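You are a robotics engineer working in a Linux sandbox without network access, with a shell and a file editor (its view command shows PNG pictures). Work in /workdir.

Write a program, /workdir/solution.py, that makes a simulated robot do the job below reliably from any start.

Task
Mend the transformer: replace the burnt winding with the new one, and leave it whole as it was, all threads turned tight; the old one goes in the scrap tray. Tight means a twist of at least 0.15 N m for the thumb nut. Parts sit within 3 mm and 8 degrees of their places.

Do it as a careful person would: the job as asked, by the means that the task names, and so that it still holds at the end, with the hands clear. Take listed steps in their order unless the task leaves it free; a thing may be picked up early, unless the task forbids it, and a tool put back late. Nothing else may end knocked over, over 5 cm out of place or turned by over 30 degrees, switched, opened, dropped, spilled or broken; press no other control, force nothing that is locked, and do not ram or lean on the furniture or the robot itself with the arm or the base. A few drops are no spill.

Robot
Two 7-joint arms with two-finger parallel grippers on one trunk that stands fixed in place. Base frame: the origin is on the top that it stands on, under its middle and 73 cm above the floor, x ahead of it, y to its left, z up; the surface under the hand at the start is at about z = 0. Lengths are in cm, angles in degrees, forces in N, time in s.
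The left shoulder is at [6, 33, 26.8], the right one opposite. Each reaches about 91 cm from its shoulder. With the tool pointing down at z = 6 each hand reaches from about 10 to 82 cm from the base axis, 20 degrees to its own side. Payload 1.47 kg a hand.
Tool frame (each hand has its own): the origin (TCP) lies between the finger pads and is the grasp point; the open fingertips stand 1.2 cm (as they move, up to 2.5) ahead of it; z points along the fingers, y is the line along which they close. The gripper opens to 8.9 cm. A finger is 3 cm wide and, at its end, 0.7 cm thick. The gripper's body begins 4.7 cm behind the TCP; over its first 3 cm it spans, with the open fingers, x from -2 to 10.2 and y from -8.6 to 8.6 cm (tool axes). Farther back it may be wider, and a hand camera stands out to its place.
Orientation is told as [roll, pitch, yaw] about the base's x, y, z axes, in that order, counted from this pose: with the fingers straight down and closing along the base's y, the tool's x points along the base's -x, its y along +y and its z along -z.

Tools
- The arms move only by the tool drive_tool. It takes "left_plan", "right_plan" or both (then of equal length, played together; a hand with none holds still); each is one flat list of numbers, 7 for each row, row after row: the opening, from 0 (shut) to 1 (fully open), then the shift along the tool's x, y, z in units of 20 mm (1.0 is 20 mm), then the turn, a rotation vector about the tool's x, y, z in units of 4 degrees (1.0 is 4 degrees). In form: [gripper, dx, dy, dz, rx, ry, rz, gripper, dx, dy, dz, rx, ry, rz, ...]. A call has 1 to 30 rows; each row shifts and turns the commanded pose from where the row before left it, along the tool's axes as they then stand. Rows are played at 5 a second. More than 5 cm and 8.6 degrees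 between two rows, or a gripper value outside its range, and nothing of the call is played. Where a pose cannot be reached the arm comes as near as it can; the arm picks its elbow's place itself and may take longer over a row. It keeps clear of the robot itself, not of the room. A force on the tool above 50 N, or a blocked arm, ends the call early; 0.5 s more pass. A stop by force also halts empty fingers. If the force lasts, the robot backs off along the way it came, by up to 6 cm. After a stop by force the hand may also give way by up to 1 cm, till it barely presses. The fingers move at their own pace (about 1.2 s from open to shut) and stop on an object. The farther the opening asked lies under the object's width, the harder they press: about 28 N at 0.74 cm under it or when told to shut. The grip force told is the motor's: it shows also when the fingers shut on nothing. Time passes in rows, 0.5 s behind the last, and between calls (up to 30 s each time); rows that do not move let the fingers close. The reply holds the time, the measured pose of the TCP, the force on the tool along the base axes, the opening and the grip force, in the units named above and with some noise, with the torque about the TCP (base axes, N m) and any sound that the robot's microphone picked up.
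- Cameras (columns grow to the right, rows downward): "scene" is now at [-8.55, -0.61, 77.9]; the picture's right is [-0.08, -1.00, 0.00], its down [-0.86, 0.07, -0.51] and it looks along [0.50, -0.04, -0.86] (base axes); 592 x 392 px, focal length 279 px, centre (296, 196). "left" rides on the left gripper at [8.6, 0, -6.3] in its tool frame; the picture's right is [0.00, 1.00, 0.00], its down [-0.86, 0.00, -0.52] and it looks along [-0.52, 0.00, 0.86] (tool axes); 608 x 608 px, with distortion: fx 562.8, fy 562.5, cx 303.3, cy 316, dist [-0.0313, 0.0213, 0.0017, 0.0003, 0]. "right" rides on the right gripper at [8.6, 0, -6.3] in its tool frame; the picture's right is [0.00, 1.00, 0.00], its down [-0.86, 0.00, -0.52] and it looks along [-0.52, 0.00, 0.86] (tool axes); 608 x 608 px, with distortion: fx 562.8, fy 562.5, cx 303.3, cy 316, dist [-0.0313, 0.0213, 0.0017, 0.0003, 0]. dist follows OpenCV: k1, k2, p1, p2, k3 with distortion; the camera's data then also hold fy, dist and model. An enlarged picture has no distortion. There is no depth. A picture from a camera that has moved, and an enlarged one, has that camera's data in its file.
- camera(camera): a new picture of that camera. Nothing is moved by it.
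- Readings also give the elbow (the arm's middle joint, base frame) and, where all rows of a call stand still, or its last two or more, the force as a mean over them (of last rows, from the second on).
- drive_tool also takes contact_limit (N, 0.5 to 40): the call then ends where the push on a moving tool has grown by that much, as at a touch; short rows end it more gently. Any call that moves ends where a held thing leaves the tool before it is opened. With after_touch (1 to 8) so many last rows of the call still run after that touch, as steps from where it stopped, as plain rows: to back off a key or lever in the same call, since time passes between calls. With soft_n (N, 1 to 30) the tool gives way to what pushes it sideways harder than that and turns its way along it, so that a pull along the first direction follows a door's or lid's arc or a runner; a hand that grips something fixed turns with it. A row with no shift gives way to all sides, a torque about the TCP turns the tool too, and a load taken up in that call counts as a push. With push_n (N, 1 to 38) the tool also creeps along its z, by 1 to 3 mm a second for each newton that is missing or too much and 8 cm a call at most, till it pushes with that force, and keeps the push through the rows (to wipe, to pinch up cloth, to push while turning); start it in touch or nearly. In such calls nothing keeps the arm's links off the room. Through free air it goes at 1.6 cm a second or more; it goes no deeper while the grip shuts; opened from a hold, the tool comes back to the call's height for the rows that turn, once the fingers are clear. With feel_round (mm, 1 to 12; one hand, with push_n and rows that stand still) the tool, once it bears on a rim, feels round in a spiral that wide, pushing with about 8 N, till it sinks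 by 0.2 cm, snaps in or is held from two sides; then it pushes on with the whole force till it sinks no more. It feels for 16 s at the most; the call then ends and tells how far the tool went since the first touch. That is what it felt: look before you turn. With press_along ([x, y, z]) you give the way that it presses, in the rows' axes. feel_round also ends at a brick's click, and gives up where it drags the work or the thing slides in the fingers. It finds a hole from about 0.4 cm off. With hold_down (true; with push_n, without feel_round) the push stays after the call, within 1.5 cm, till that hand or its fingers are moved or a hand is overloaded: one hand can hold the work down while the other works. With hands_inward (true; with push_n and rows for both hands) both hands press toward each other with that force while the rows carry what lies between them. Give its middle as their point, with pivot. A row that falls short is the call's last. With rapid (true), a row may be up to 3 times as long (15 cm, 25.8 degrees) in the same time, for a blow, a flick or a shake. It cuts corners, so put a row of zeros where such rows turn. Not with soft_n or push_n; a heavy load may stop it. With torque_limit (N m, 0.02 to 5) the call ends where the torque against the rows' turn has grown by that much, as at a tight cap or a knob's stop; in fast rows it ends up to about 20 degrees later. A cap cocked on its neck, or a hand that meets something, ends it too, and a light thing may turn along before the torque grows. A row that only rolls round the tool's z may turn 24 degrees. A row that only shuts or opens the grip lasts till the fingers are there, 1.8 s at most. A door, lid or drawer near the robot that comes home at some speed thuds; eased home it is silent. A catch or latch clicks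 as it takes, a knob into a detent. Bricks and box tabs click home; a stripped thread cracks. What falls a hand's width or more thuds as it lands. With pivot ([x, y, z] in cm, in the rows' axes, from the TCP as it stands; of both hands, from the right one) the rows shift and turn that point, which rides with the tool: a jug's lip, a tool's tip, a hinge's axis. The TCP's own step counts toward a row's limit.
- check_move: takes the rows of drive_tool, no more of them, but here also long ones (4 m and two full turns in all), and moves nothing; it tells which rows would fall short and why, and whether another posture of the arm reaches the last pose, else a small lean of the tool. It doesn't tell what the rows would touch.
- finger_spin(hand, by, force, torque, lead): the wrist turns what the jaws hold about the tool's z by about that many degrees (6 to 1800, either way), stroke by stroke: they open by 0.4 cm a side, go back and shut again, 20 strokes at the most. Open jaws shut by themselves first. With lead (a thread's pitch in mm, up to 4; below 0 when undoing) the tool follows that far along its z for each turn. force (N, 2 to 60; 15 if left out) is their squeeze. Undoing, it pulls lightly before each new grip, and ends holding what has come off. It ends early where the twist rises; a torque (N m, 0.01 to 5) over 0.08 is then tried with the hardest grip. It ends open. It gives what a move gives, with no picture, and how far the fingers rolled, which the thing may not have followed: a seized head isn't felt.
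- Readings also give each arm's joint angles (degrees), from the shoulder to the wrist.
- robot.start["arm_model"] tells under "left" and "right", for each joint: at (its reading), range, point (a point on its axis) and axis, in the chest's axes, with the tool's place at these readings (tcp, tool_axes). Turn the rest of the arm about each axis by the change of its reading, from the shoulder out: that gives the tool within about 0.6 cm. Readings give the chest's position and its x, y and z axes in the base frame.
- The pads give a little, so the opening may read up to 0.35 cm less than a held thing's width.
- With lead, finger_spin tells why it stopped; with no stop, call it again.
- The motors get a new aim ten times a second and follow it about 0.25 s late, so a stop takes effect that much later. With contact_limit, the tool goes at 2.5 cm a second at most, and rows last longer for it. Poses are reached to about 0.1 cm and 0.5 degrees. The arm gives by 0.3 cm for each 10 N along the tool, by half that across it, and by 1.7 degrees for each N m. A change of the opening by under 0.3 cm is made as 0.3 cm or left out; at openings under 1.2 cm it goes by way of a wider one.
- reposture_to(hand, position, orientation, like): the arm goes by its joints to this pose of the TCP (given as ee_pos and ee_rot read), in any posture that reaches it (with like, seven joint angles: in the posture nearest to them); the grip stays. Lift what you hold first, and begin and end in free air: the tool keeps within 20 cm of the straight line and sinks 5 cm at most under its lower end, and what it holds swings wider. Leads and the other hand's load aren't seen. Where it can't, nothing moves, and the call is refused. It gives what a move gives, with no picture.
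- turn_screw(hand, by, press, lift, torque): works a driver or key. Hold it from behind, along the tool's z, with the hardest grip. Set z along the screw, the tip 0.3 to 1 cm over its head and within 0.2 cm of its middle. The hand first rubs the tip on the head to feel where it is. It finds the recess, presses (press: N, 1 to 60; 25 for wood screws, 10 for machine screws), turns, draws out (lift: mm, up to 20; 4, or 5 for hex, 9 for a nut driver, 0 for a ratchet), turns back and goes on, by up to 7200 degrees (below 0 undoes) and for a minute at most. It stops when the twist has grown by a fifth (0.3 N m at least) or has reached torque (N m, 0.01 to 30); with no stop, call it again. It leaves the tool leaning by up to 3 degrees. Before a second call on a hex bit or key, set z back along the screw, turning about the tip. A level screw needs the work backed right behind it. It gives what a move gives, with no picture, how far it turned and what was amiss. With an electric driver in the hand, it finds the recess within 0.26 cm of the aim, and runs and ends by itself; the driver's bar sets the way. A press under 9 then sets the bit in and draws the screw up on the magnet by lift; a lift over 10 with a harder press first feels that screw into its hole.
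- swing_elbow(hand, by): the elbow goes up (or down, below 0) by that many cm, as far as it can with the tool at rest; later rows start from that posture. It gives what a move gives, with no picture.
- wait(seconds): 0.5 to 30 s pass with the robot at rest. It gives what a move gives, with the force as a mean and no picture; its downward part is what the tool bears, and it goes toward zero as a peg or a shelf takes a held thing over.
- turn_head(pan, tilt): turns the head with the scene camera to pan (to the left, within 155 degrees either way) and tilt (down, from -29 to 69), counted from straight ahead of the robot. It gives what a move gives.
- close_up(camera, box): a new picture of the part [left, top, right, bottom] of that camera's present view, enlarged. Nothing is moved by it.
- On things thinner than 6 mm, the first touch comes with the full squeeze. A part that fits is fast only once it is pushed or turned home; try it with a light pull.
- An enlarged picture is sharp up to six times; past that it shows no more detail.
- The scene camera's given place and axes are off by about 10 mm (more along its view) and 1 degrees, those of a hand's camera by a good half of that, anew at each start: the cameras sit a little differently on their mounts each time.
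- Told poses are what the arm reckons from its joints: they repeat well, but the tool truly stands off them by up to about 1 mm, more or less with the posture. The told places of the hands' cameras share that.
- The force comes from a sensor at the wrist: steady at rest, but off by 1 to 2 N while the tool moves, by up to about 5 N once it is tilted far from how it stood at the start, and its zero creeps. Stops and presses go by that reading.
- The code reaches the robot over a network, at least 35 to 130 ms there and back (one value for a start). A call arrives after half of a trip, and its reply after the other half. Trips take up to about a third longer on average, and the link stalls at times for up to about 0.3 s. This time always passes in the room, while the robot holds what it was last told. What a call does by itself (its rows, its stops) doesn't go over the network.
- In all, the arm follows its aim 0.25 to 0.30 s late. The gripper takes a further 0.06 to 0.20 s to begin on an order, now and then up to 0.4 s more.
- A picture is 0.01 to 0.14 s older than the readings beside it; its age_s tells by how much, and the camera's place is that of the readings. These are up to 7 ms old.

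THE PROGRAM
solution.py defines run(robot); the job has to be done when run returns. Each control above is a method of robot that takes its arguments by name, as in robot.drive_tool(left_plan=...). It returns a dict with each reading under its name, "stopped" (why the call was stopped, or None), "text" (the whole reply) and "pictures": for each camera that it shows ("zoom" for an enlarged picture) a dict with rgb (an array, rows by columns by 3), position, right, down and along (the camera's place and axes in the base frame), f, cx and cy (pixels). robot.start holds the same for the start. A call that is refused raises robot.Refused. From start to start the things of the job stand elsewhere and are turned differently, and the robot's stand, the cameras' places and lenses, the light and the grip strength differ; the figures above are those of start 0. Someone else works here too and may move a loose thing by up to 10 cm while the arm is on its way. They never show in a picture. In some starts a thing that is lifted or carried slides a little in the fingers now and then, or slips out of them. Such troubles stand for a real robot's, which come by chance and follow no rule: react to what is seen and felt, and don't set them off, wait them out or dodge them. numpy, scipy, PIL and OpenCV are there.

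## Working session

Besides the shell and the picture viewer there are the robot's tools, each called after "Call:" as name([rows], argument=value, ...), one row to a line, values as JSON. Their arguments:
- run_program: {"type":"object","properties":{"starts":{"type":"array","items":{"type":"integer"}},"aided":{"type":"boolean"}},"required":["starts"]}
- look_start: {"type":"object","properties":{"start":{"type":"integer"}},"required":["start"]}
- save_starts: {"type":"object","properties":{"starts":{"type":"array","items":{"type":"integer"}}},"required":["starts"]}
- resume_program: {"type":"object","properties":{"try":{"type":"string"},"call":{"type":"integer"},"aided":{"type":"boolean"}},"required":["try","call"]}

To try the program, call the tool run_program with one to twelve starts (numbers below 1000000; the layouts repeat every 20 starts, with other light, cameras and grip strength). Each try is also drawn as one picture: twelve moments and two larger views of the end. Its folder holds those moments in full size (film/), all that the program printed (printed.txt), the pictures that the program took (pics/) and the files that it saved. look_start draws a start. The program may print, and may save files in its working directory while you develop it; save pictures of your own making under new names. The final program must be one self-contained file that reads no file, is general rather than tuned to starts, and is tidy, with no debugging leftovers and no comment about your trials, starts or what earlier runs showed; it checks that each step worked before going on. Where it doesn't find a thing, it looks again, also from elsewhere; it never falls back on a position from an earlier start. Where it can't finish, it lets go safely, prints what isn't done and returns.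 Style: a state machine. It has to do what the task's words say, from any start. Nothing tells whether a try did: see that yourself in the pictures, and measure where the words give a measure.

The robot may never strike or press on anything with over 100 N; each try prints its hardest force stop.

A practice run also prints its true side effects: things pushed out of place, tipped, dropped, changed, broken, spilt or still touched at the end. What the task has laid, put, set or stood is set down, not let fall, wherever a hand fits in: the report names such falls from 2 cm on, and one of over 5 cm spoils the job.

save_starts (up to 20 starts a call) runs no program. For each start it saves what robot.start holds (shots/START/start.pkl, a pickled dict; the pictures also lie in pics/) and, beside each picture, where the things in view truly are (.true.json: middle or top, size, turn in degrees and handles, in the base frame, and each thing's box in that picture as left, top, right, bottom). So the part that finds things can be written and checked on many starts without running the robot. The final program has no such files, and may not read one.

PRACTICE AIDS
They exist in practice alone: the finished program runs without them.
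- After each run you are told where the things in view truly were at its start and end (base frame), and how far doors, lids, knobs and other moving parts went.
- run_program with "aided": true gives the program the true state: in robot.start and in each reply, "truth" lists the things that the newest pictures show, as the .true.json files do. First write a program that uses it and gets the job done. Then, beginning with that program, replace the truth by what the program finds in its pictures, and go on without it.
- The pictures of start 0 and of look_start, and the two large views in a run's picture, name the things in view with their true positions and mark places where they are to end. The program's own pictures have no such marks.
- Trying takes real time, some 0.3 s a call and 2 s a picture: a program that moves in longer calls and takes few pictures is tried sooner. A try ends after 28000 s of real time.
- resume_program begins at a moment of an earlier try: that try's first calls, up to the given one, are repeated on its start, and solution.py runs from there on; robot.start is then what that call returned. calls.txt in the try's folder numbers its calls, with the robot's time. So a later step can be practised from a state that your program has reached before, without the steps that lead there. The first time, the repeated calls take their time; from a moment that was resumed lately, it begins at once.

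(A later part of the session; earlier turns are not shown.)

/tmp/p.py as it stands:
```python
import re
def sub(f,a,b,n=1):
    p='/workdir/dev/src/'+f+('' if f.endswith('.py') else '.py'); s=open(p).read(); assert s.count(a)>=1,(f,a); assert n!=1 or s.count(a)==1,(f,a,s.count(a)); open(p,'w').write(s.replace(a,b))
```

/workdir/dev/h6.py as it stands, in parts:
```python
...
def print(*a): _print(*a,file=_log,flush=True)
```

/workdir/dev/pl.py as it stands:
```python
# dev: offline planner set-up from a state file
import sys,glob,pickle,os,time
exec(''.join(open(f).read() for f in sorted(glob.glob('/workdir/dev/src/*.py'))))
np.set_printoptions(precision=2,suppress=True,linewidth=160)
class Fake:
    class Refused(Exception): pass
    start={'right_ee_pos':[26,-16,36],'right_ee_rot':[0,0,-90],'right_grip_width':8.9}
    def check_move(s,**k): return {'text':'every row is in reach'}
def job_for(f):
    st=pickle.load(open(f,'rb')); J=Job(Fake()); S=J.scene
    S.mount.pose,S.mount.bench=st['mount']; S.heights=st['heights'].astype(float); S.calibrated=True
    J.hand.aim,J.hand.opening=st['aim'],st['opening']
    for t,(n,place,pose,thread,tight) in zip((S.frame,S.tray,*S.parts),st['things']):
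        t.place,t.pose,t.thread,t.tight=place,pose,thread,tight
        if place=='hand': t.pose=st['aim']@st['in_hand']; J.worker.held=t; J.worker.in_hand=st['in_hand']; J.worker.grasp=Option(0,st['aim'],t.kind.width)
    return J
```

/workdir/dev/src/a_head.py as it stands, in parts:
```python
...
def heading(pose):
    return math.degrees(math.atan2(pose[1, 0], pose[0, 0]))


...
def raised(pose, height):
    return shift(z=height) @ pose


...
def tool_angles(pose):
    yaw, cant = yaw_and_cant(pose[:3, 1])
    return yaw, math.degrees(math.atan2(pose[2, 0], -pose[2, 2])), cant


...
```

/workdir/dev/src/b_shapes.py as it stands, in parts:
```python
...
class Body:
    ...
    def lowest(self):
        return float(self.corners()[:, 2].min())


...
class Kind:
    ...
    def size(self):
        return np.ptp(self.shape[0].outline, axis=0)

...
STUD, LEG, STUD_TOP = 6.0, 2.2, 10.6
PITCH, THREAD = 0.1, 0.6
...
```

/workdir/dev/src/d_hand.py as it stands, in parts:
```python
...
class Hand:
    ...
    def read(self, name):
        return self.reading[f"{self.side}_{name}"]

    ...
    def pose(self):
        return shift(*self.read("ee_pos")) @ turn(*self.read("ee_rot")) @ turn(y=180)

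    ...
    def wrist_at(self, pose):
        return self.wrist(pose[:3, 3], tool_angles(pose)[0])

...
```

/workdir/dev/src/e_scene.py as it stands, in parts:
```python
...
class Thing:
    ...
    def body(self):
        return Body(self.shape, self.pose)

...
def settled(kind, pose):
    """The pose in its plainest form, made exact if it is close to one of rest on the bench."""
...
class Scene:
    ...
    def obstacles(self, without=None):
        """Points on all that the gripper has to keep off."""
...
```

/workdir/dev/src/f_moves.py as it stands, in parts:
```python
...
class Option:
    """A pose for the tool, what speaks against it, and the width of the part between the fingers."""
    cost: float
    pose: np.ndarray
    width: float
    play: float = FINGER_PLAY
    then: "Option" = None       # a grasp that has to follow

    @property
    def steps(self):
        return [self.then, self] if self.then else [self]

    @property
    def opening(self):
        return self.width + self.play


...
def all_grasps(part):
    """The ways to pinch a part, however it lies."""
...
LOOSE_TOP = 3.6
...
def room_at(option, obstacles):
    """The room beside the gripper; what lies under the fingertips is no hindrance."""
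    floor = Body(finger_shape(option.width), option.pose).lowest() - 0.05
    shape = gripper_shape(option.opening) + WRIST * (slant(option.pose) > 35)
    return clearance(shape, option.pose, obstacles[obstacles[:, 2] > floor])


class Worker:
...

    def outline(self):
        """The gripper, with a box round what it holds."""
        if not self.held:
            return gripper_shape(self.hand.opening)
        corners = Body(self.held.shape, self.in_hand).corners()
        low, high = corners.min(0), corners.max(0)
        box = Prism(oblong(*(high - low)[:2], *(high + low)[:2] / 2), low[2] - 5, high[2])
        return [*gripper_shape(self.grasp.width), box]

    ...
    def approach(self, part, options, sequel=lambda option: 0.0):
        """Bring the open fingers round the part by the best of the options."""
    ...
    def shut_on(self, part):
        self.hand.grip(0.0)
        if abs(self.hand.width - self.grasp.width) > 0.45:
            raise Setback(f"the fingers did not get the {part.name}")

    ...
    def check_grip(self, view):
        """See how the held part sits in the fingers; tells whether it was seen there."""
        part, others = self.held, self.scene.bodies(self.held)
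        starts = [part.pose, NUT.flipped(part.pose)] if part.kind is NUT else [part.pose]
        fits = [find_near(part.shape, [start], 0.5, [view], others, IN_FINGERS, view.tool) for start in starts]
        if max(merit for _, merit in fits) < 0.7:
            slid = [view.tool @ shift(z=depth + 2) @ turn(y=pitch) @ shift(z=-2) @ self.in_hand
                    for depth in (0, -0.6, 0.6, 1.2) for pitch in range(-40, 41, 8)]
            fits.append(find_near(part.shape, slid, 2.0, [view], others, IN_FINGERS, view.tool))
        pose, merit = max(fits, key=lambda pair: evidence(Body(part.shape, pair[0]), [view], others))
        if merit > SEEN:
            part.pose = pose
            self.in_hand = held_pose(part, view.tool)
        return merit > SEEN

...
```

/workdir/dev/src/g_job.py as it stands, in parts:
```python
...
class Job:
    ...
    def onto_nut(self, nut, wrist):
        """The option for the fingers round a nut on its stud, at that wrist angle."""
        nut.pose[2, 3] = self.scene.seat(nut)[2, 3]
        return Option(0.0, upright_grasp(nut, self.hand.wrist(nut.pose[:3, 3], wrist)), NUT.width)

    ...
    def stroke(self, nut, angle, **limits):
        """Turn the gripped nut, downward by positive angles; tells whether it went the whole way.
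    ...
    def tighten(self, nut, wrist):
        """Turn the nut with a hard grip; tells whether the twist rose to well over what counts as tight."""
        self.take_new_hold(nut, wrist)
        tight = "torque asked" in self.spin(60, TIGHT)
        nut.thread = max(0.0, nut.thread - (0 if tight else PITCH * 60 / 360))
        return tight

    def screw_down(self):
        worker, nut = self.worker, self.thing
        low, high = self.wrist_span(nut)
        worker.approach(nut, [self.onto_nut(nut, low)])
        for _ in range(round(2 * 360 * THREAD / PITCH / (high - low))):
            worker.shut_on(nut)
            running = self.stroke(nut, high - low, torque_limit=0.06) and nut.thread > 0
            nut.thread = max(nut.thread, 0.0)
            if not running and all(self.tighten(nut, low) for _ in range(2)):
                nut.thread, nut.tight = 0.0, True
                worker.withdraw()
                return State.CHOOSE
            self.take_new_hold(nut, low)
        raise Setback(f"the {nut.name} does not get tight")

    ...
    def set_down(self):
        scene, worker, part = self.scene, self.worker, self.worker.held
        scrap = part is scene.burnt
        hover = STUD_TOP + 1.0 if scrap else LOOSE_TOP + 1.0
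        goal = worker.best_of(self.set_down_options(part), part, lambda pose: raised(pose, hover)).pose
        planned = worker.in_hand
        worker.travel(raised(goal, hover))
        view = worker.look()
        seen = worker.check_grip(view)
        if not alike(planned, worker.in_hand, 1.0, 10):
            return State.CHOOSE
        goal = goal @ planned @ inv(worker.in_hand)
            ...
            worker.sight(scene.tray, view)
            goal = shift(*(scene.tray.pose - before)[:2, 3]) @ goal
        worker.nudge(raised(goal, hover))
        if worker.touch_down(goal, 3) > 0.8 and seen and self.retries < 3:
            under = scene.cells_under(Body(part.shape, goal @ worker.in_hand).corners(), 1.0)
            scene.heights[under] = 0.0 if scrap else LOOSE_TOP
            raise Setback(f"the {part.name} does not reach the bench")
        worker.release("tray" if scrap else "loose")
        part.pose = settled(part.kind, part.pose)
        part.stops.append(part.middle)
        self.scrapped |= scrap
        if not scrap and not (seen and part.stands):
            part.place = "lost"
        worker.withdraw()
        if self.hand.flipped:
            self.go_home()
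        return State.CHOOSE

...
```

```bash
cd /workdir; cat > /tmp/q.py <<'E'
exec(open('/workdir/dev/pl.py').read())
J=job_for('runs/040_start114/s0354_pick.pkl'); S=J.scene; W=J.worker; part=S.parts[4]
obs=S.obstacles(part)
print(part.pose[:3,3],heading(part.pose),[(t.name,t.place,t.pose[:2,3]) for t in (S.tray,*S.parts)])
res=[]
for g in all_grasps(part):
    res.append((g.cost,np.round(tool_angles(g.pose)),round(J.hand.wrist_at(g.pose)),room_at(g,obs),g.pose[:3,3]))
res.sort(key=lambda r:r[0])
for r in res[:12]: print(r)
print(max(r[3] for r in res))
E
python3 /tmp/q.py; grep -n 'set_down clamp' -A12 runs/040_start114/log.txt | cut -c1-220 | head -20; grep -n -A32 '== search clamp' runs/040_start114/log.txt | grep '# ' | cut -c1-250; for d in runs/040_start*; do grep -h '# grip' $d/log.txt | sed -E 's/.*grip (True|False) (\[[^]]*\]) in_hand (\[[^]]*\]) tilt (\[[^]]*\]) ([a-z ]*) mid.*/\1 \5 \3 \4 \2/' | python3 -c "
import sys,re
for l in sys.stdin:
    v=[float(x) for x in re.findall(r'-?\d+\.\d+',l)]
    if l.startswith('False') or abs(v[0])>0.35 or abs(v[3])>2.5 or abs(v[4])>2.5: print('$d'[5:],l.strip())
"; done
```

```text
[30.94 -2.94 -0.33] -90.0422536424454 [('scrap tray', 'loose', array([ 19.25, -15.78])), ('burnt winding', 'tray', array([ 19.18, -15.87])), ('new winding', 'frame', array([20.9 , 15.87])), ('collar', 'frame', array([20.9 , 15.86])), ('upper core', 'frame', array([20.84, 17.99])), ('clamp bar', 'loose', array([30.94, -2.94])), ('first thumb nut', 'loose', array([15.09,  3.02])), ('second thumb nut', 'loose', array([23.05,  3.08]))]
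283:== set_down clamp bar call=248 real=263
284-249 check_move {right: 15}  every row is in reach
285-   # best 0.2s [31.00,-3.01,2.65] [-90.02,0.25,-0.09] w 2.00 play 1.3 cost 34 wrist -40 room 2.00
286-250 D {right: 13} t=374.1 p=[30.92,-3.06,7.27] r=[-0.1,0.0,-90.0] F=[-0.2,-0.1,-0.7] M=[0.01,-0.03,0.02] w=2.0 g=26.5 J=[12,1,38,145,-1,34,-39] 
287-251 camera v023_set_down
288-   # grip True [0.79] in_hand [-0.04,0.08,3.11] tilt [0.23,0.26] clamp bar mid=[31.00,-3.09,4.66] yaw=-90.0 lean=0.4 TRUE [30.9, -3.0, 5.0] yaw=-90.0 tilt=0 err=[0.10,-0.09,-0.34]
289-252 D {right: 2} t=375.3 p=[30.99,-2.99,7.75] r=[0.2,0.4,-90.0] F=[-0.2,-0.1,-0.9] M=[0.01,-0.04,0.01] w=2.0 g=26.5 J=[12,0,38,145,0,34,-40] 
290-253 D {right: 14, contact_limit: 3} t=378.9 p=[30.85,-2.91,2.78] r=[0.2,0.2,-90.0] F=[-0.3,0.1,0.1] M=[-0.09,-0.05,0.02] w=2.0 g=26.0 J=[14,11,34,146,-14,26,-30] stopped in row 14 (right hand): the force on the tool 
291-   # touch clamp bar above -0.33
292-254 D {right: 1} t=380.1 p=[30.85,-2.91,2.78] r=[0.2,0.3,-90.0] F=[-0.6,0.0,-0.1] M=[-0.02,-0.08,0.02] w=3.32 g=0.1 J=[14,11,34,146,-14,26,-30] 
293-255 D {right: 4} t=381.4 p=[30.88,-2.94,7.13] r=[0.2,0.3,-90.0] F=[-0.1,0.0,-0.4] M=[-0.01,-0.02,0.01] w=3.32 g=0.1 J=[12,2,38,145,-2,33,-38] 
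294-== pick upper core call=255 real=269
295-256 check_move {right: 15}  every row is in reach
474-   # confirm True [0.79] transformer mid=[20.93,18.12,5.39] yaw=-90.0 lean=0.2 TRUE [20.8, 18.0, 5.3] yaw=-90.0 tilt=0 err=[0.13,0.12,0.09]
475-   # candidates clamp bar 2.4s [0.86, 0.86, 0.85, 0.52, 0.35, 0.15] ['clamp bar mid=[30.95,-2.75,0.50] yaw=90.0 lean=0.0 TRUE [30.9, -2.9, 0.5] yaw=-90.0 tilt=0 err=[0.05,0.15,0.00]']
478-   # best 0.2s [30.95,-2.75,2.65] [-89.95,-0.00,0.00] w 2.00 play 1.3 cost 19 wrist -40 room 2.00
482-   # confirm True [0.9] clamp bar mid=[30.95,-2.91,0.38] yaw=90.0 lean=0.6 TRUE [30.9, -2.9, 0.5] yaw=-90.0 tilt=0 err=[0.05,-0.01,-0.12]
489-   # best 0.1s [20.91,18.09,11.36] [-89.98,0.76,0.13] w 2.00 play 1.3 cost 0 wrist -16 room 2.00
492-   # confirm True [0.82] transformer mid=[20.88,18.02,5.21] yaw=-90.1 lean=0.4 TRUE [20.8, 18.0, 5.3] yaw=-90.0 tilt=0 err=[0.08,0.02,-0.09]
493-   # grip True [0.93] in_hand [-0.04,0.10,2.66] tilt [0.19,0.30] clamp bar mid=[21.02,18.05,12.49] yaw=90.1 lean=0.8 TRUE [20.9, 18.1, 12.6] yaw=-90.0 tilt=1 err=[0.12,-0.05,-0.11]
040_start100 True new winding [-0.76,-0.02,3.18] [0.49,-0.22] [0.83]
040_start100 True new winding [-0.73,-0.00,3.15] [0.40,-0.23] [0.82]
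040_start107 True upper core [2.10,0.00,1.32] [-87.28,-0.05] [0.62, 0.61]
040_start107 True upper core [-1.92,0.02,3.18] [61.16,-0.11] [0.73]
040_start107 True new winding [0.34,0.02,3.16] [-10.03,-0.32] [0.81]
040_start107 True new winding [0.34,0.04,3.14] [-9.98,-0.31] [0.81]
040_start113 False burnt winding [-0.01,0.00,3.13] [0.18,-0.05] [0.19, 0.26]
040_start115 True new winding [0.23,-0.01,3.15] [-9.89,-0.28] [0.83]
040_start115 True new winding [0.25,0.01,3.12] [-9.84,-0.25] [0.83]
040_start116 False clamp bar [-0.00,-0.00,2.65] [0.46,0.01] [0.44, 0.62]
040_start117 True new winding [0.55,0.04,3.04] [-19.92,0.14] [0.83]
040_start117 True new winding [0.55,0.04,3.06] [-19.94,0.14] [0.84]
040_start119 False clamp bar [-0.00,0.00,2.65] [0.34,-0.11] [0.47, 0.25]
040_start119 True first thumb nut [-0.19,0.09,1.59] [20.29,0.03] [0.9, 0.72]
040_start119 True first thumb nut [-1.72,-0.01,2.52] [77.30,-0.11] [0.9, 0.51]Traceback (most recent call last):
  File "/tmp/q.py", line 10, in <module>
    print(max(r[3] for r in res))
          ~~~^^^^^^^^^^^^^^^^^^^
ValueError: max() iterable argument is empty
```

```bash
cd /workdir; for d in runs/029_start* runs/037_start* runs/040_start*; do grep -h '# grip True' $d/log.txt | sed -E 's/.*grip (True|False) (\[[^]]*\]) in_hand (\[[^]]*\]) tilt (\[[^]]*\]) ([a-z ]*) mid.*err=(.*)/\5 \3 \4 \2 \6/' | python3 -c "
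import sys,re
nom={'nut':2.81,'bar':2.66,'core':4.8,'collar':2.6,'winding':3.17}
for l in sys.stdin:
    if 'mid=' in l: continue
    v=[float(x) for x in re.findall(r'-?\d+\.\d+',l)]
    k=l.split('[')[0].split()[-1]
    if abs(v[2]-nom[k])>0.22 and abs(v[3])<25 and not (k=='nut' and v[2]<1.7): print('$d'[5:],l.strip())
"; done
```

```text
029_start46 clamp bar [-0.06,-0.08,2.95] [0.44,-0.22] [0.7, 0.6] [-0.09,-0.01,-0.31]
029_start48 collar [-0.07,-0.14,2.37] [0.32,-0.10] [0.93] [-0.13,0.06,0.07]
029_start48 new winding [-0.04,-0.14,3.74] [2.10,-0.02] [0.48, 0.84] [-0.13,0.04,0.02]
029_start48 new winding [-0.05,-0.11,3.75] [2.07,0.01] [0.84] [-0.11,0.13,0.03]
029_start48 new winding [-0.05,-0.12,3.76] [2.04,-0.00] [0.84] [-0.06,0.08,0.10]
029_start50 upper core [0.11,-0.06,5.89] [0.14,-0.39] [0.41, 0.81] [0.11,-0.09,-0.05]
029_start50 upper core [0.15,-0.07,5.88] [0.32,-0.44] [0.79] [0.07,-0.05,-0.10]
029_start55 clamp bar [-0.05,-0.11,3.00] [0.01,-0.20] [0.87] [0.01,-0.03,-0.09]
029_start55 clamp bar [-0.00,-0.10,3.02] [-0.24,-0.14] [0.87] [-0.04,0.03,-0.14]
037_start80 upper core [0.05,-0.00,5.16] [-1.37,-0.00] [0.82] [0.03,0.08,0.01]
037_start83 second thumb nut [0.29,-0.05,3.14] [-8.54,-0.18] [0.95, 0.48] [-0.00,0.18,0.09]
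037_start83 new winding [0.02,-0.03,3.61] [0.05,-0.18] [0.82] [0.01,0.13,0.08]
037_start83 new winding [0.05,-0.05,3.61] [0.07,-0.21] [0.83] [0.05,0.15,0.06]
037_start83 new winding [0.02,-0.05,3.56] [0.04,-0.21] [0.82] [0.07,0.19,0.09]
037_start83 collar [-0.10,-0.03,2.19] [0.69,-0.01] [0.91] [0.01,0.13,0.08]
037_start83 collar [-0.12,-0.03,2.13] [0.49,-0.18] [0.9] [0.06,0.19,0.08]
037_start87 collar [-0.03,0.02,2.38] [0.42,0.14] [0.94] [-0.01,-0.09,0.02]
037_start87 upper core [-1.39,-0.04,-0.72] [11.56,0.10] [0.7, 0.48] [-0.01,-0.07,-0.21]
040_start100 clamp bar [0.15,0.09,2.42] [2.16,-0.21] [0.82] [-0.03,-0.08,0.15]
040_start107 upper core [-0.09,-0.02,5.15] [0.86,0.14] [0.76] [0.03,-0.13,-0.12]
040_start107 upper core [-0.08,-0.01,5.14] [0.94,0.10] [0.74] [-0.06,-0.09,-0.04]
040_start107 upper core [0.00,-0.01,5.12] [0.79,0.11] [0.74] [-0.01,-0.02,-0.04]
040_start114 clamp bar [-0.04,0.08,3.11] [0.23,0.26] [0.79] [0.10,-0.09,-0.34]
040_start117 burnt winding [0.08,0.04,3.68] [0.34,0.01] [0.47, 0.81] [0.10,-0.07,0.05]
040_start119 burnt winding [0.14,-0.03,3.58] [0.84,0.06] [0.5, 0.83] [0.02,0.02,0.03]
```

```bash
cd /workdir; python3 - <<'E'
exec(open('/tmp/p.py').read())
sub('g_job','''        worker.approach(nut, [self.onto_nut(nut, low)])
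        for _ in range(round(2 * 360 * THREAD / PITCH / (high - low))):
            worker.shut_on(nut)
            running = self.stroke(nut, high - low, torque_limit=0.06) and nut.thread > 0
            nut.thread = max(nut.thread, 0.0)
            if not running and all(self.tighten(nut, low) for _ in range(2)):
                nut.thread, nut.tight = 0.0, True
''','''        worker.approach(nut, [self.onto_nut(nut, low)])
        proofs = 0
        for _ in range(12 + round(360 * THREAD / PITCH / (high - low))):
            worker.shut_on(nut)
            running = self.stroke(nut, high - low, torque_limit=0.06) and nut.thread > 0
            nut.thread = max(nut.thread, 0.0)
            proofs += not running and self.tighten(nut, low)
            if proofs == 2:
                nut.thread, nut.tight = 0.0, True
''')
sub('f_moves','''    def outline(self):
        """The gripper, with a box round what it holds."""''','''    @property
    def sag(self):
        """How much lower than thought the held part may hang."""
        return 1.0 if self.trusts_grip else 1.5 + self.held.kind.size.max() / 2

    def outline(self):
        """The gripper, with a box round what it holds."""''')
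sub('f_moves',"low[2] - 5, high[2])","low[2] - 5, high[2] + self.sag)")
sub('f_moves',"for depth in (0, -0.6, 0.6, 1.2) for pitch","for depth in (0, -0.6, 0.6, 1.2, 1.8, 2.4) for pitch")
sub('g_job',"hover = STUD_TOP + 1.0 if scrap else LOOSE_TOP + 1.0","hover = (STUD_TOP if scrap else LOOSE_TOP) + worker.sag")
sub('g_job',"""        part.pose = settled(part.kind, part.pose)
""","""        if not scrap:
            part.pose = settled(part.kind, raised(part.pose, -part.body.lowest()))
""")
E
grep -n 'def outline' -B8 -A30 dev/src/f_moves.py | sed -n 1,60p
```

```text
133-
134-    # finding a way
135-
136-    @property
137-    def sag(self):
138-        """How much lower than thought the held part may hang."""
139-        return 1.0 if self.trusts_grip else 1.5 + self.held.kind.size.max() / 2
140-
141:    def outline(self):
142-        """The gripper, with a box round what it holds."""
143-        if not self.held:
144-            return gripper_shape(self.hand.opening)
145-        corners = Body(self.held.shape, self.in_hand).corners()
146-        low, high = corners.min(0), corners.max(0)
147-        box = Prism(oblong(*(high - low)[:2], *(high + low)[:2] / 2), low[2] - 5, high[2] + self.sag)
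148-        return [*gripper_shape(self.grasp.width), box]
149-
150-    def path(self, goal):
151-        """Up, across and down to goal, no higher than need be."""
152-        hand, shape, obstacles = self.hand, self.outline(), self.scene.obstacles(self.held)
153-        height = min(hand.aim[2, 3], goal[2, 3])
154-        while True:
155-            start, end = (raised(pose, max(0.0, height - pose[2, 3])) for pose in (hand.aim, goal))
156-            across = hand.route(start, end)
157-            if height >= HIGH or all(min(Body(shape, pose).lowest(), clearance(shape, pose, obstacles)) > 1.2
158-                                     for pose in across):
159-                return [*hand.straight(hand.aim, start), start, *across, end, *hand.straight(end, goal), goal]
160-            height = min(HIGH, height + 2)
161-
162-    def can_go(self, above, pose, obstacles):
163-        """Whether the arm gets to the pose by way of the one above it."""
164-        shape = self.outline() if self.held else gripper_shape(self.hand.opening)
165-        heights = range(0, 24, 3) if slant(pose) > 8 else ()
166-        return (all(clearance(shape, raised(above, height), obstacles) > 0.3 for height in heights)
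167-                and self.hand.reaches([*self.path(above), pose, raised(pose, -OVERRUN)]))
168-
169-    def hardship(self, option, obstacles):
170-        """The cost of a pose that is cramped, awkward for the arm or like one that has failed."""
171-        hand, pose = self.hand, option.pose
```

```bash
cd /workdir && wc -l dev/src/*.py && cat dev/build.sh && ls
```

```text
  139 dev/src/a_head.py
  254 dev/src/b_shapes.py
  314 dev/src/c_sight.py
  145 dev/src/d_hand.py
  281 dev/src/e_scene.py
  353 dev/src/f_moves.py
  556 dev/src/g_job.py
 2042 total
#!/bin/bash
cd /workdir
cat dev/src/*.py > solution.py
if [ "$1" = dev ]; then (echo; cat dev/spy.py dev/hooks.py $2) >> solution.py; fi
python3 -c "import ast;ast.parse(open('solution.py').read())" && python3 -c "import solution" && wc -l solution.py; rm -rf __pycache__
dev
log.txt
pics
runs
shots
solution.py
start0
```

```bash
cd /workdir && cat dev/src/a_head.py dev/src/b_shapes.py
```

```text
"""Mend the line output transformer: swap its burnt winding for the new one.

Lengths are in cm and angles in degrees; poses are 4 x 4 matrices in the base frame.
"""
import heapq
import math
from collections import Counter
from contextlib import suppress
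from dataclasses import dataclass, field, replace
from enum import Enum, auto
from functools import cached_property, lru_cache, partial
from itertools import islice, product

import cv2
import numpy as np
from scipy import ndimage
from scipy.optimize import least_squares
from scipy.spatial import cKDTree
from scipy.spatial.transform import Rotation


class Setback(Exception):
    """A step did not work; the state machine looks again and retries."""


class NoWay(Setback):
    """The hand has no room or no reach for a step, as far as is known."""


# ---------------------------------------------------------------- geometry

def wrap(angle, period=360.0):
    return (angle + period / 2) % period - period / 2


def shift(x=0.0, y=0.0, z=0.0):
    pose = np.eye(4)
    pose[:3, 3] = x, y, z
    return pose


def turn(x=0.0, y=0.0, z=0.0):
    """Roll, pitch and yaw about fixed axes, in that order."""
    (cx, sx), (cy, sy), (cz, sz) = ((math.cos(angle), math.sin(angle)) for angle in map(math.radians, (x, y, z)))
    return np.array([[cz * cy, cz * sy * sx - sz * cx, cz * sy * cx + sz * sx, 0.0],
                     [sz * cy, sz * sy * sx + cz * cx, sz * sy * cx - cz * sx, 0.0],
                     [-sy, cy * sx, cy * cx, 0.0], [0.0, 0.0, 0.0, 1.0]])


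def angles_of(pose):
    """The inverse of turn."""
    return [math.degrees(math.atan2(pose[2, 1], pose[2, 2])), -math.degrees(math.asin(np.clip(pose[2, 0], -1, 1))),
            heading(pose)]


def motion(step):
    """The pose for a shift and a rotation vector."""
    pose = shift(*step[:3])
    pose[:3, :3] = Rotation.from_rotvec(step[3:], degrees=True).as_matrix()
    return pose


def step_of(pose):
    return np.r_[pose[:3, 3], Rotation.from_matrix(pose[:3, :3]).as_rotvec(degrees=True)]


def inv(pose):
    return np.linalg.inv(pose)


def carry(pose, points):
    return np.asarray(points, float) @ pose[:3, :3].T + pose[:3, 3]


def heading(pose):
    return math.degrees(math.atan2(pose[1, 0], pose[0, 0]))


def lean(pose):
    return math.degrees(math.acos(np.clip(pose[2, 2], -1, 1)))


def gap(a, b):
    return float(np.linalg.norm(a[:3, 3] - b[:3, 3]))


def alike(a, b, distance, angle):
    return gap(a, b) < distance and np.sum(a[:3, :3] * b[:3, :3]) > 1 + 2 * math.cos(math.radians(angle))


def level(pose):
    return shift(*pose[:2, 3]) @ turn(z=heading(pose))


def raised(pose, height):
    return shift(z=height) @ pose


def backed(pose, distance):
    """The tool drawn back along its fingers."""
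    return pose @ shift(z=-distance)


def turned(pose, angle, point):
    """The pose turned about the upright through the point."""
    return shift(*point) @ turn(z=angle) @ shift(*-point) @ pose


def squared(pose, direction):
    """The pose turned about its own z until its x points most nearly along direction."""
    local = direction @ pose[:3, :3]
    return pose @ turn(z=math.degrees(math.atan2(local[1], local[0])))


def tool_pose(position, yaw, tilt=0.0, cant=0.0):
    """Fingers down and turned by yaw; cant slopes the line along which they close, tilt lifts the camera."""
    return shift(*position) @ turn(z=yaw) @ turn(x=cant) @ turn(y=180 + tilt)


def yaw_and_cant(across):
    """The angles at which the fingers close along that direction."""
    return math.degrees(math.atan2(-across[0], across[1])), math.degrees(math.asin(np.clip(across[2], -1, 1)))


def tool_angles(pose):
    yaw, cant = yaw_and_cant(pose[:3, 1])
    return yaw, math.degrees(math.atan2(pose[2, 0], -pose[2, 2])), cant


def slant(pose):
    """How far the fingers are from pointing straight down."""
    return 180 - lean(pose)


def fingertip(opening):
    """How far the fingertips stand ahead of the TCP; they swing on 5.5 cm links."""
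    return math.sqrt(5.5 ** 2 - (opening / 2 - 0.9) ** 2) - 3.0


# ---------------------------------------------------------------- shapes

ARM_LENGTH = 30.0


def disc(radius, x=0.0, y=0.0, corners=32, phase=0.0):
    angles = np.radians(phase + 360 * np.arange(corners) / corners)
    return np.c_[x + radius * np.cos(angles), y + radius * np.sin(angles)]


def oblong(length, width, x=0.0, y=0.0, radius=0.0):
    corners = np.array([[1, 1], [-1, 1], [-1, -1], [1, -1]]) * [length / 2 - radius, width / 2 - radius]
    if not radius:
        return corners + [x, y]
    return np.vstack([disc(radius, x + cx, y + cy, 16, 90 * k)[:5] for k, (cx, cy) in enumerate(corners)])


def along_outline(outline, spacing):
    """Evenly spaced points on an outline, with its direction there."""
    sides = np.roll(outline, -1, 0) - outline
    lengths = np.linalg.norm(sides, axis=1)
    ends = np.cumsum(lengths)
    count = max(16, round(ends[-1] / spacing))
    places = (np.arange(count) + 0.5) * ends[-1] / count
    side = np.searchsorted(ends, places)
    directions = sides[side] / lengths[side, None]
    return outline[side] + directions * (places - ends[side] + lengths[side])[:, None], directions


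def bounding_lines(outline):
    sides = np.roll(outline, -1, 0) - outline
    normals = np.c_[sides[:, 1], -sides[:, 0]] / np.linalg.norm(sides, axis=1)[:, None]
    return normals, np.sum(normals * outline, 1)


def passage(normals, offsets, origin, rays):
    """Where each ray enters and leaves a convex region, in shares of its length."""
    rates = rays @ normals.T
    rates[np.abs(rates) < 1e-9] = 1e-9
    shares = (offsets - normals @ origin) / rates
    return np.where(rates < 0, shares, -np.inf).max(1), np.where(rates > 0, shares, np.inf).min(1)


class Prism:
    """A convex outline drawn up from low to high, less its holes; marks are lines on its ends."""

    def __init__(self, outline, low, high, colour=None, holes=(), marks=(), weight=1.0):
        self.outline, self.low, self.high = outline, low, high
        self.colour, self.holes, self.marks, self.weight = colour, holes, marks, weight
        self.walls = bounding_lines(outline)
        self.hole_walls = [bounding_lines(hole) for hole in holes]
        rims = [along_outline(line, 0.2) for line in (outline, *holes, *marks)]
        self.rim = np.vstack([np.c_[p, np.full(len(p), z)] for p, _ in rims for z in (high, low)])
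        self.rim_direction = np.vstack([np.c_[d, np.zeros(len(d))] for _, d in rims for _ in (0, 1)])
        self.corners = np.vstack([np.c_[outline, np.full(len(outline), z)] for z in (low, high)])

    def edges(self, eye):
        """Points and directions of the rims and of the upright edges that show from eye."""
        normals, offsets = self.walls
        facing = normals @ eye[:2] > offsets
        shown = facing != np.roll(facing, 1) if len(facing) > 6 else facing | np.roll(facing, 1)
        heights = np.arange(self.low + 0.1, self.high, 0.2)
        upright = np.array([[*corner, z] for corner in self.outline[shown] for z in heights]).reshape(-1, 3)
        return (np.vstack([self.rim, upright]),
                np.vstack([self.rim_direction, np.tile([0, 0, 1], (len(upright), 1))]))

    def skin(self, spacing):
        """Points spread over the outside."""
        ring, _ = along_outline(self.outline, spacing)
        ring = np.vstack([ring, self.outline]) if len(self.outline) <= 6 else ring
        heights = np.linspace(self.low, self.high, 2 + int((self.high - self.low) / spacing))
        low, high = self.outline.min(0), self.outline.max(0)
        grid = np.mgrid[low[0] + spacing / 2:high[0]:spacing, low[1] + spacing / 2:high[1]:spacing]
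        ends = np.c_[grid.reshape(2, -1).T, np.full(grid[0].size, (self.low + self.high) / 2)]
        ends = ends[self.distance(ends) < 0, :2]
        return np.vstack([np.c_[ring, np.full(len(ring), z)] for z in heights]
                         + [np.c_[ends, np.full(len(ends), z)] for z in (self.low, self.high)])

    def hit(self, eye, rays, margin):
        """The share of each ray at which it meets the prism (grown by margin), or infinity."""
        slab = np.array([[1.0], [-1.0]]), np.array([self.high, -self.low]) + margin
        enter, leave = passage(*slab, eye[2:], rays[:, 2:])
        side_in, side_out = passage(self.walls[0], self.walls[1] + margin, eye[:2], rays[:, :2])
        enter, leave = np.maximum(enter, side_in), np.minimum(leave, side_out)
        for normals, offsets in self.hole_walls:
            hole_in, hole_out = passage(normals, offsets - margin, eye[:2], rays[:, :2])
            enter = np.where((hole_in <= enter) & (enter < hole_out), hole_out, enter)
        return np.where((enter < leave) & (leave > 0), enter, np.inf)

    def distance(self, points):
        """How far the points are outside; below zero within."""
        side = (points[:, :2] @ self.walls[0].T - self.walls[1]).max(1)
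        for normals, offsets in self.hole_walls:
            side = np.maximum(side, (offsets - points[:, :2] @ normals.T).min(1))
        return np.maximum(side, np.maximum(points[:, 2] - self.high, self.low - points[:, 2]))

    def moved(self, offset, weight):
        outline, *lines = (line + offset[:2] for line in (self.outline, *self.holes, *self.marks))
        return Prism(outline, self.low + offset[2], self.high + offset[2], self.colour,
                     lines[:len(self.holes)], lines[len(self.holes):], self.weight * weight)


@dataclass(eq=False)
class Body:
    shape: list
    pose: np.ndarray

    def distance(self, points):
        local = carry(inv(self.pose), points)
        return np.min([prism.distance(local) for prism in self.shape], 0)

    def skin(self, spacing):
        return carry(self.pose, np.vstack([prism.skin(spacing) for prism in self.shape]))

    def corners(self):
        return carry(self.pose, np.vstack([prism.corners for prism in self.shape]))

    def lowest(self):
        return float(self.corners()[:, 2].min())


@lru_cache(64)
def finger_shape(opening):
    """Both fingers in the tool's frame."""
    tip = fingertip(opening)
    return [Prism(oblong(3.0, thickness, 0, side * (opening + thickness) / 2), -5.0, tip - back)
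            for side in (1, -1) for thickness, back in ((0.72, 0.0), (1.3, 1.4), (2.8, 4.2))]


@lru_cache(64)
def gripper_shape(opening):
    """Fingers, links, camera and body, each drawn out as far as the wrist."""
    return [*(Prism(prism.outline, -ARM_LENGTH, prism.high) for prism in finger_shape(opening)),
            Prism(oblong(4.0, max(11.0, opening + 8.4)), -ARM_LENGTH, -4.7),
            Prism(oblong(8.2, 4.4, 6.1), -ARM_LENGTH, -4.7),
            Prism(disc(4.2, corners=8), -ARM_LENGTH, -7.7)]


WRIST = [Prism(oblong(12.0, 16.0, -6.0), -ARM_LENGTH, -21.0)]      # where it may hang under a hand that lies flat


@lru_cache(64)
def gripper_corners(opening):
    """The gripper's corners, each with the height that it should keep above the bench."""
    corners = np.vstack([prism.corners for prism in gripper_shape(opening)])
    return corners, np.where(corners[:, 2] > -4.0, 0.08, 0.9)


def headroom(pose, opening):
    """How much lower the gripper might go over the bare bench."""
    corners, margins = gripper_corners(opening)
    return pose[2, 3] + float((corners @ pose[2, :3] - margins).min())


# ---------------------------------------------------------------- the things of the job

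@dataclass
class Pinch:
    """A way to take a thing: the point between the fingers and the line along which they close."""
    middle: tuple
    across: tuple
    width: float
    depth: float            # how far past the middle the fingertips may go


@dataclass(eq=False)
class Kind:
    """A sort of thing, with its origin under its middle. The first prism is the one that tells it."""
    shape: list
    period: float = 0.0     # the turn after which it looks the same, 0 if round
    two_sided: bool = False
    pinches: list = ()      # the first is the one for work on the frame
    rim: float = 0.0        # how far above its seat it meets what it goes onto
    rests: dict = field(default_factory=lambda: {0: 0})     # turns about its x at which it lies, with their play

    @property
    def width(self):
        return self.pinches[0].width

    @cached_property
    def middle(self):
        return Body(self.shape[:1], np.eye(4)).corners().mean(0)

    @cached_property
    def size(self):
        return np.ptp(self.shape[0].outline, axis=0)

    def about_middle(self, roll, pitch=0.0, yaw=0.0):
        return turn(roll, pitch, yaw) @ shift(*-self.middle)

    def off_upright(self, roll):
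        """How many degrees it is from standing when turned over by roll."""
        return abs(wrap(roll, 180 if self.two_sided else 360))

    def flipped(self, pose):
        return pose @ shift(*self.middle) @ self.about_middle(180)

    def resting(self, roll, yaw=0.0):
        """The pose in which it touches the bench when turned over by roll, its middle on the z axis."""
        pose = self.about_middle(roll, 0.0, yaw)
        return raised(pose, -Body(self.shape, pose).lowest())

    @cached_property
    def landings(self):
        """(roll at rest, degrees left to settle, pose) for each way to stand it on the bench."""
        return [(roll, abs(off), self.resting(roll + off))
                for roll, play in self.rests.items() for off in sorted({0, play, -play, play / 2, -play / 2})]


def round_pinches(height, width, depth, length):
    """Across a round thing at that height or, last of all, by its two ends."""
    return [*(Pinch((0, 0, height), turn(z=angle)[:3, 0], width, depth) for angle in range(0, 180, 15)),
            Pinch((0, 0, length / 2), UP, length, depth)]


def winding_kind(colour):
    return Kind([Prism(disc(2.6), 0.9, 2.5, colour, [disc(1.03)], [disc(2.2)]),
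                 Prism(disc(1.03), 0.0, 3.4, "brown", [disc(0.8)], weight=0.6)],
                two_sided=True, pinches=round_pinches(1.7, 5.2, 0.8, 3.4), rim=1.55,
                rests={0: 12, 180: 12, 90: 6, -90: 6})


STUD, LEG, STUD_TOP = 6.0, 2.2, 10.6
PITCH, THREAD = 0.1, 0.6
ALONG, ACROSS, UP = np.eye(3)
FRAME = Kind([Prism(oblong(15.0, 6.8), 1.55, 2.0, "brown"),
              Prism(oblong(16.95, 10.85), 0.0, 1.55, weight=0.3),
              Prism(oblong(6.15, 1.75), 2.0, 3.4, "grey", weight=0.3),
              Prism(disc(1.4, -LEG), 3.75, 6.45, "brown", [disc(1.03, -LEG)]),
              Prism(disc(1.03, -LEG), 3.4, 6.8, "brown", [disc(0.78, -LEG)]),
              *[Prism(disc(0.7, x), 3.4, 4.95, "grey", weight=0.5) for x in (LEG, -LEG)],
              *[Prism(disc(0.555, x, corners=6, phase=30), 2.0, 8.6) for x in (STUD, -STUD)],
              *[Prism(disc(0.3, x), 8.6, STUD_TOP - 0.05) for x in (STUD, -STUD)]], period=360)
TRAY = Kind([Prism(oblong(9.6, 12.6, radius=0.8), 0.0, 0.4, "red", weight=0.0),
             Prism(oblong(10.0, 13.0, radius=1.0), 0.0, 2.5, "red", [oblong(9.4, 12.4, radius=0.7)])], period=180)
NUT = Kind([Prism(disc(1.272), 0.4, 1.4, "brass", [disc(0.305)]),
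            Prism(disc(0.7), 0.0, 0.4, "brass", [disc(0.39)])],
           pinches=round_pinches(0.9, 2.55, 0.6, 1.4), rim=1.0, rests={0: 20, 90: 12, -90: 12, 180: 20})
BAR = Kind([Prism(oblong(14.4, 2.0), 0.0, 1.0, "silver", [disc(0.385, STUD), disc(0.385, -STUD)])],
           period=180, two_sided=True, rim=2.0, rests={0: 52, 180: 52, 90: 0, -90: 0},
           pinches=[Pinch((x, 0, 0.5), across, width, 0.35)
                    for across, width in ((ACROSS, 2.0), (UP, 1.0)) for x in (0, -3, 3, -6, 6)])
CORE = Kind([Prism(oblong(6.15, 1.76), 2.22, 3.55, "grey"),
             *[Prism(disc(0.69, x), 0.0, 2.22, "grey") for x in (LEG, -LEG)]],
            period=180, rim=1.8, rests={0: 5, 90: 20, -90: 20, 180: 20},
            pinches=[*(Pinch((x, 0, 2.9), ACROSS, 1.8, 0.6) for x in (0, -LEG, LEG)),
                     Pinch((0, 0, 2.9), ALONG, 6.15, 0.6),
                     *(Pinch((x, 0, 1.78), UP, 3.55, 0.6) for x in (-LEG, LEG))])
COLLAR = Kind([Prism(disc(2.405), 0.0, 0.8, "red", [disc(1.16)])],
              two_sided=True, pinches=round_pinches(0.4, 4.8, 0.25, 0.8), rim=0.9,
              rests={0: 45, 180: 45, 90: 0, -90: 0})
BURNT_WINDING, NEW_WINDING = winding_kind("sooty"), winding_kind("cream")
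```

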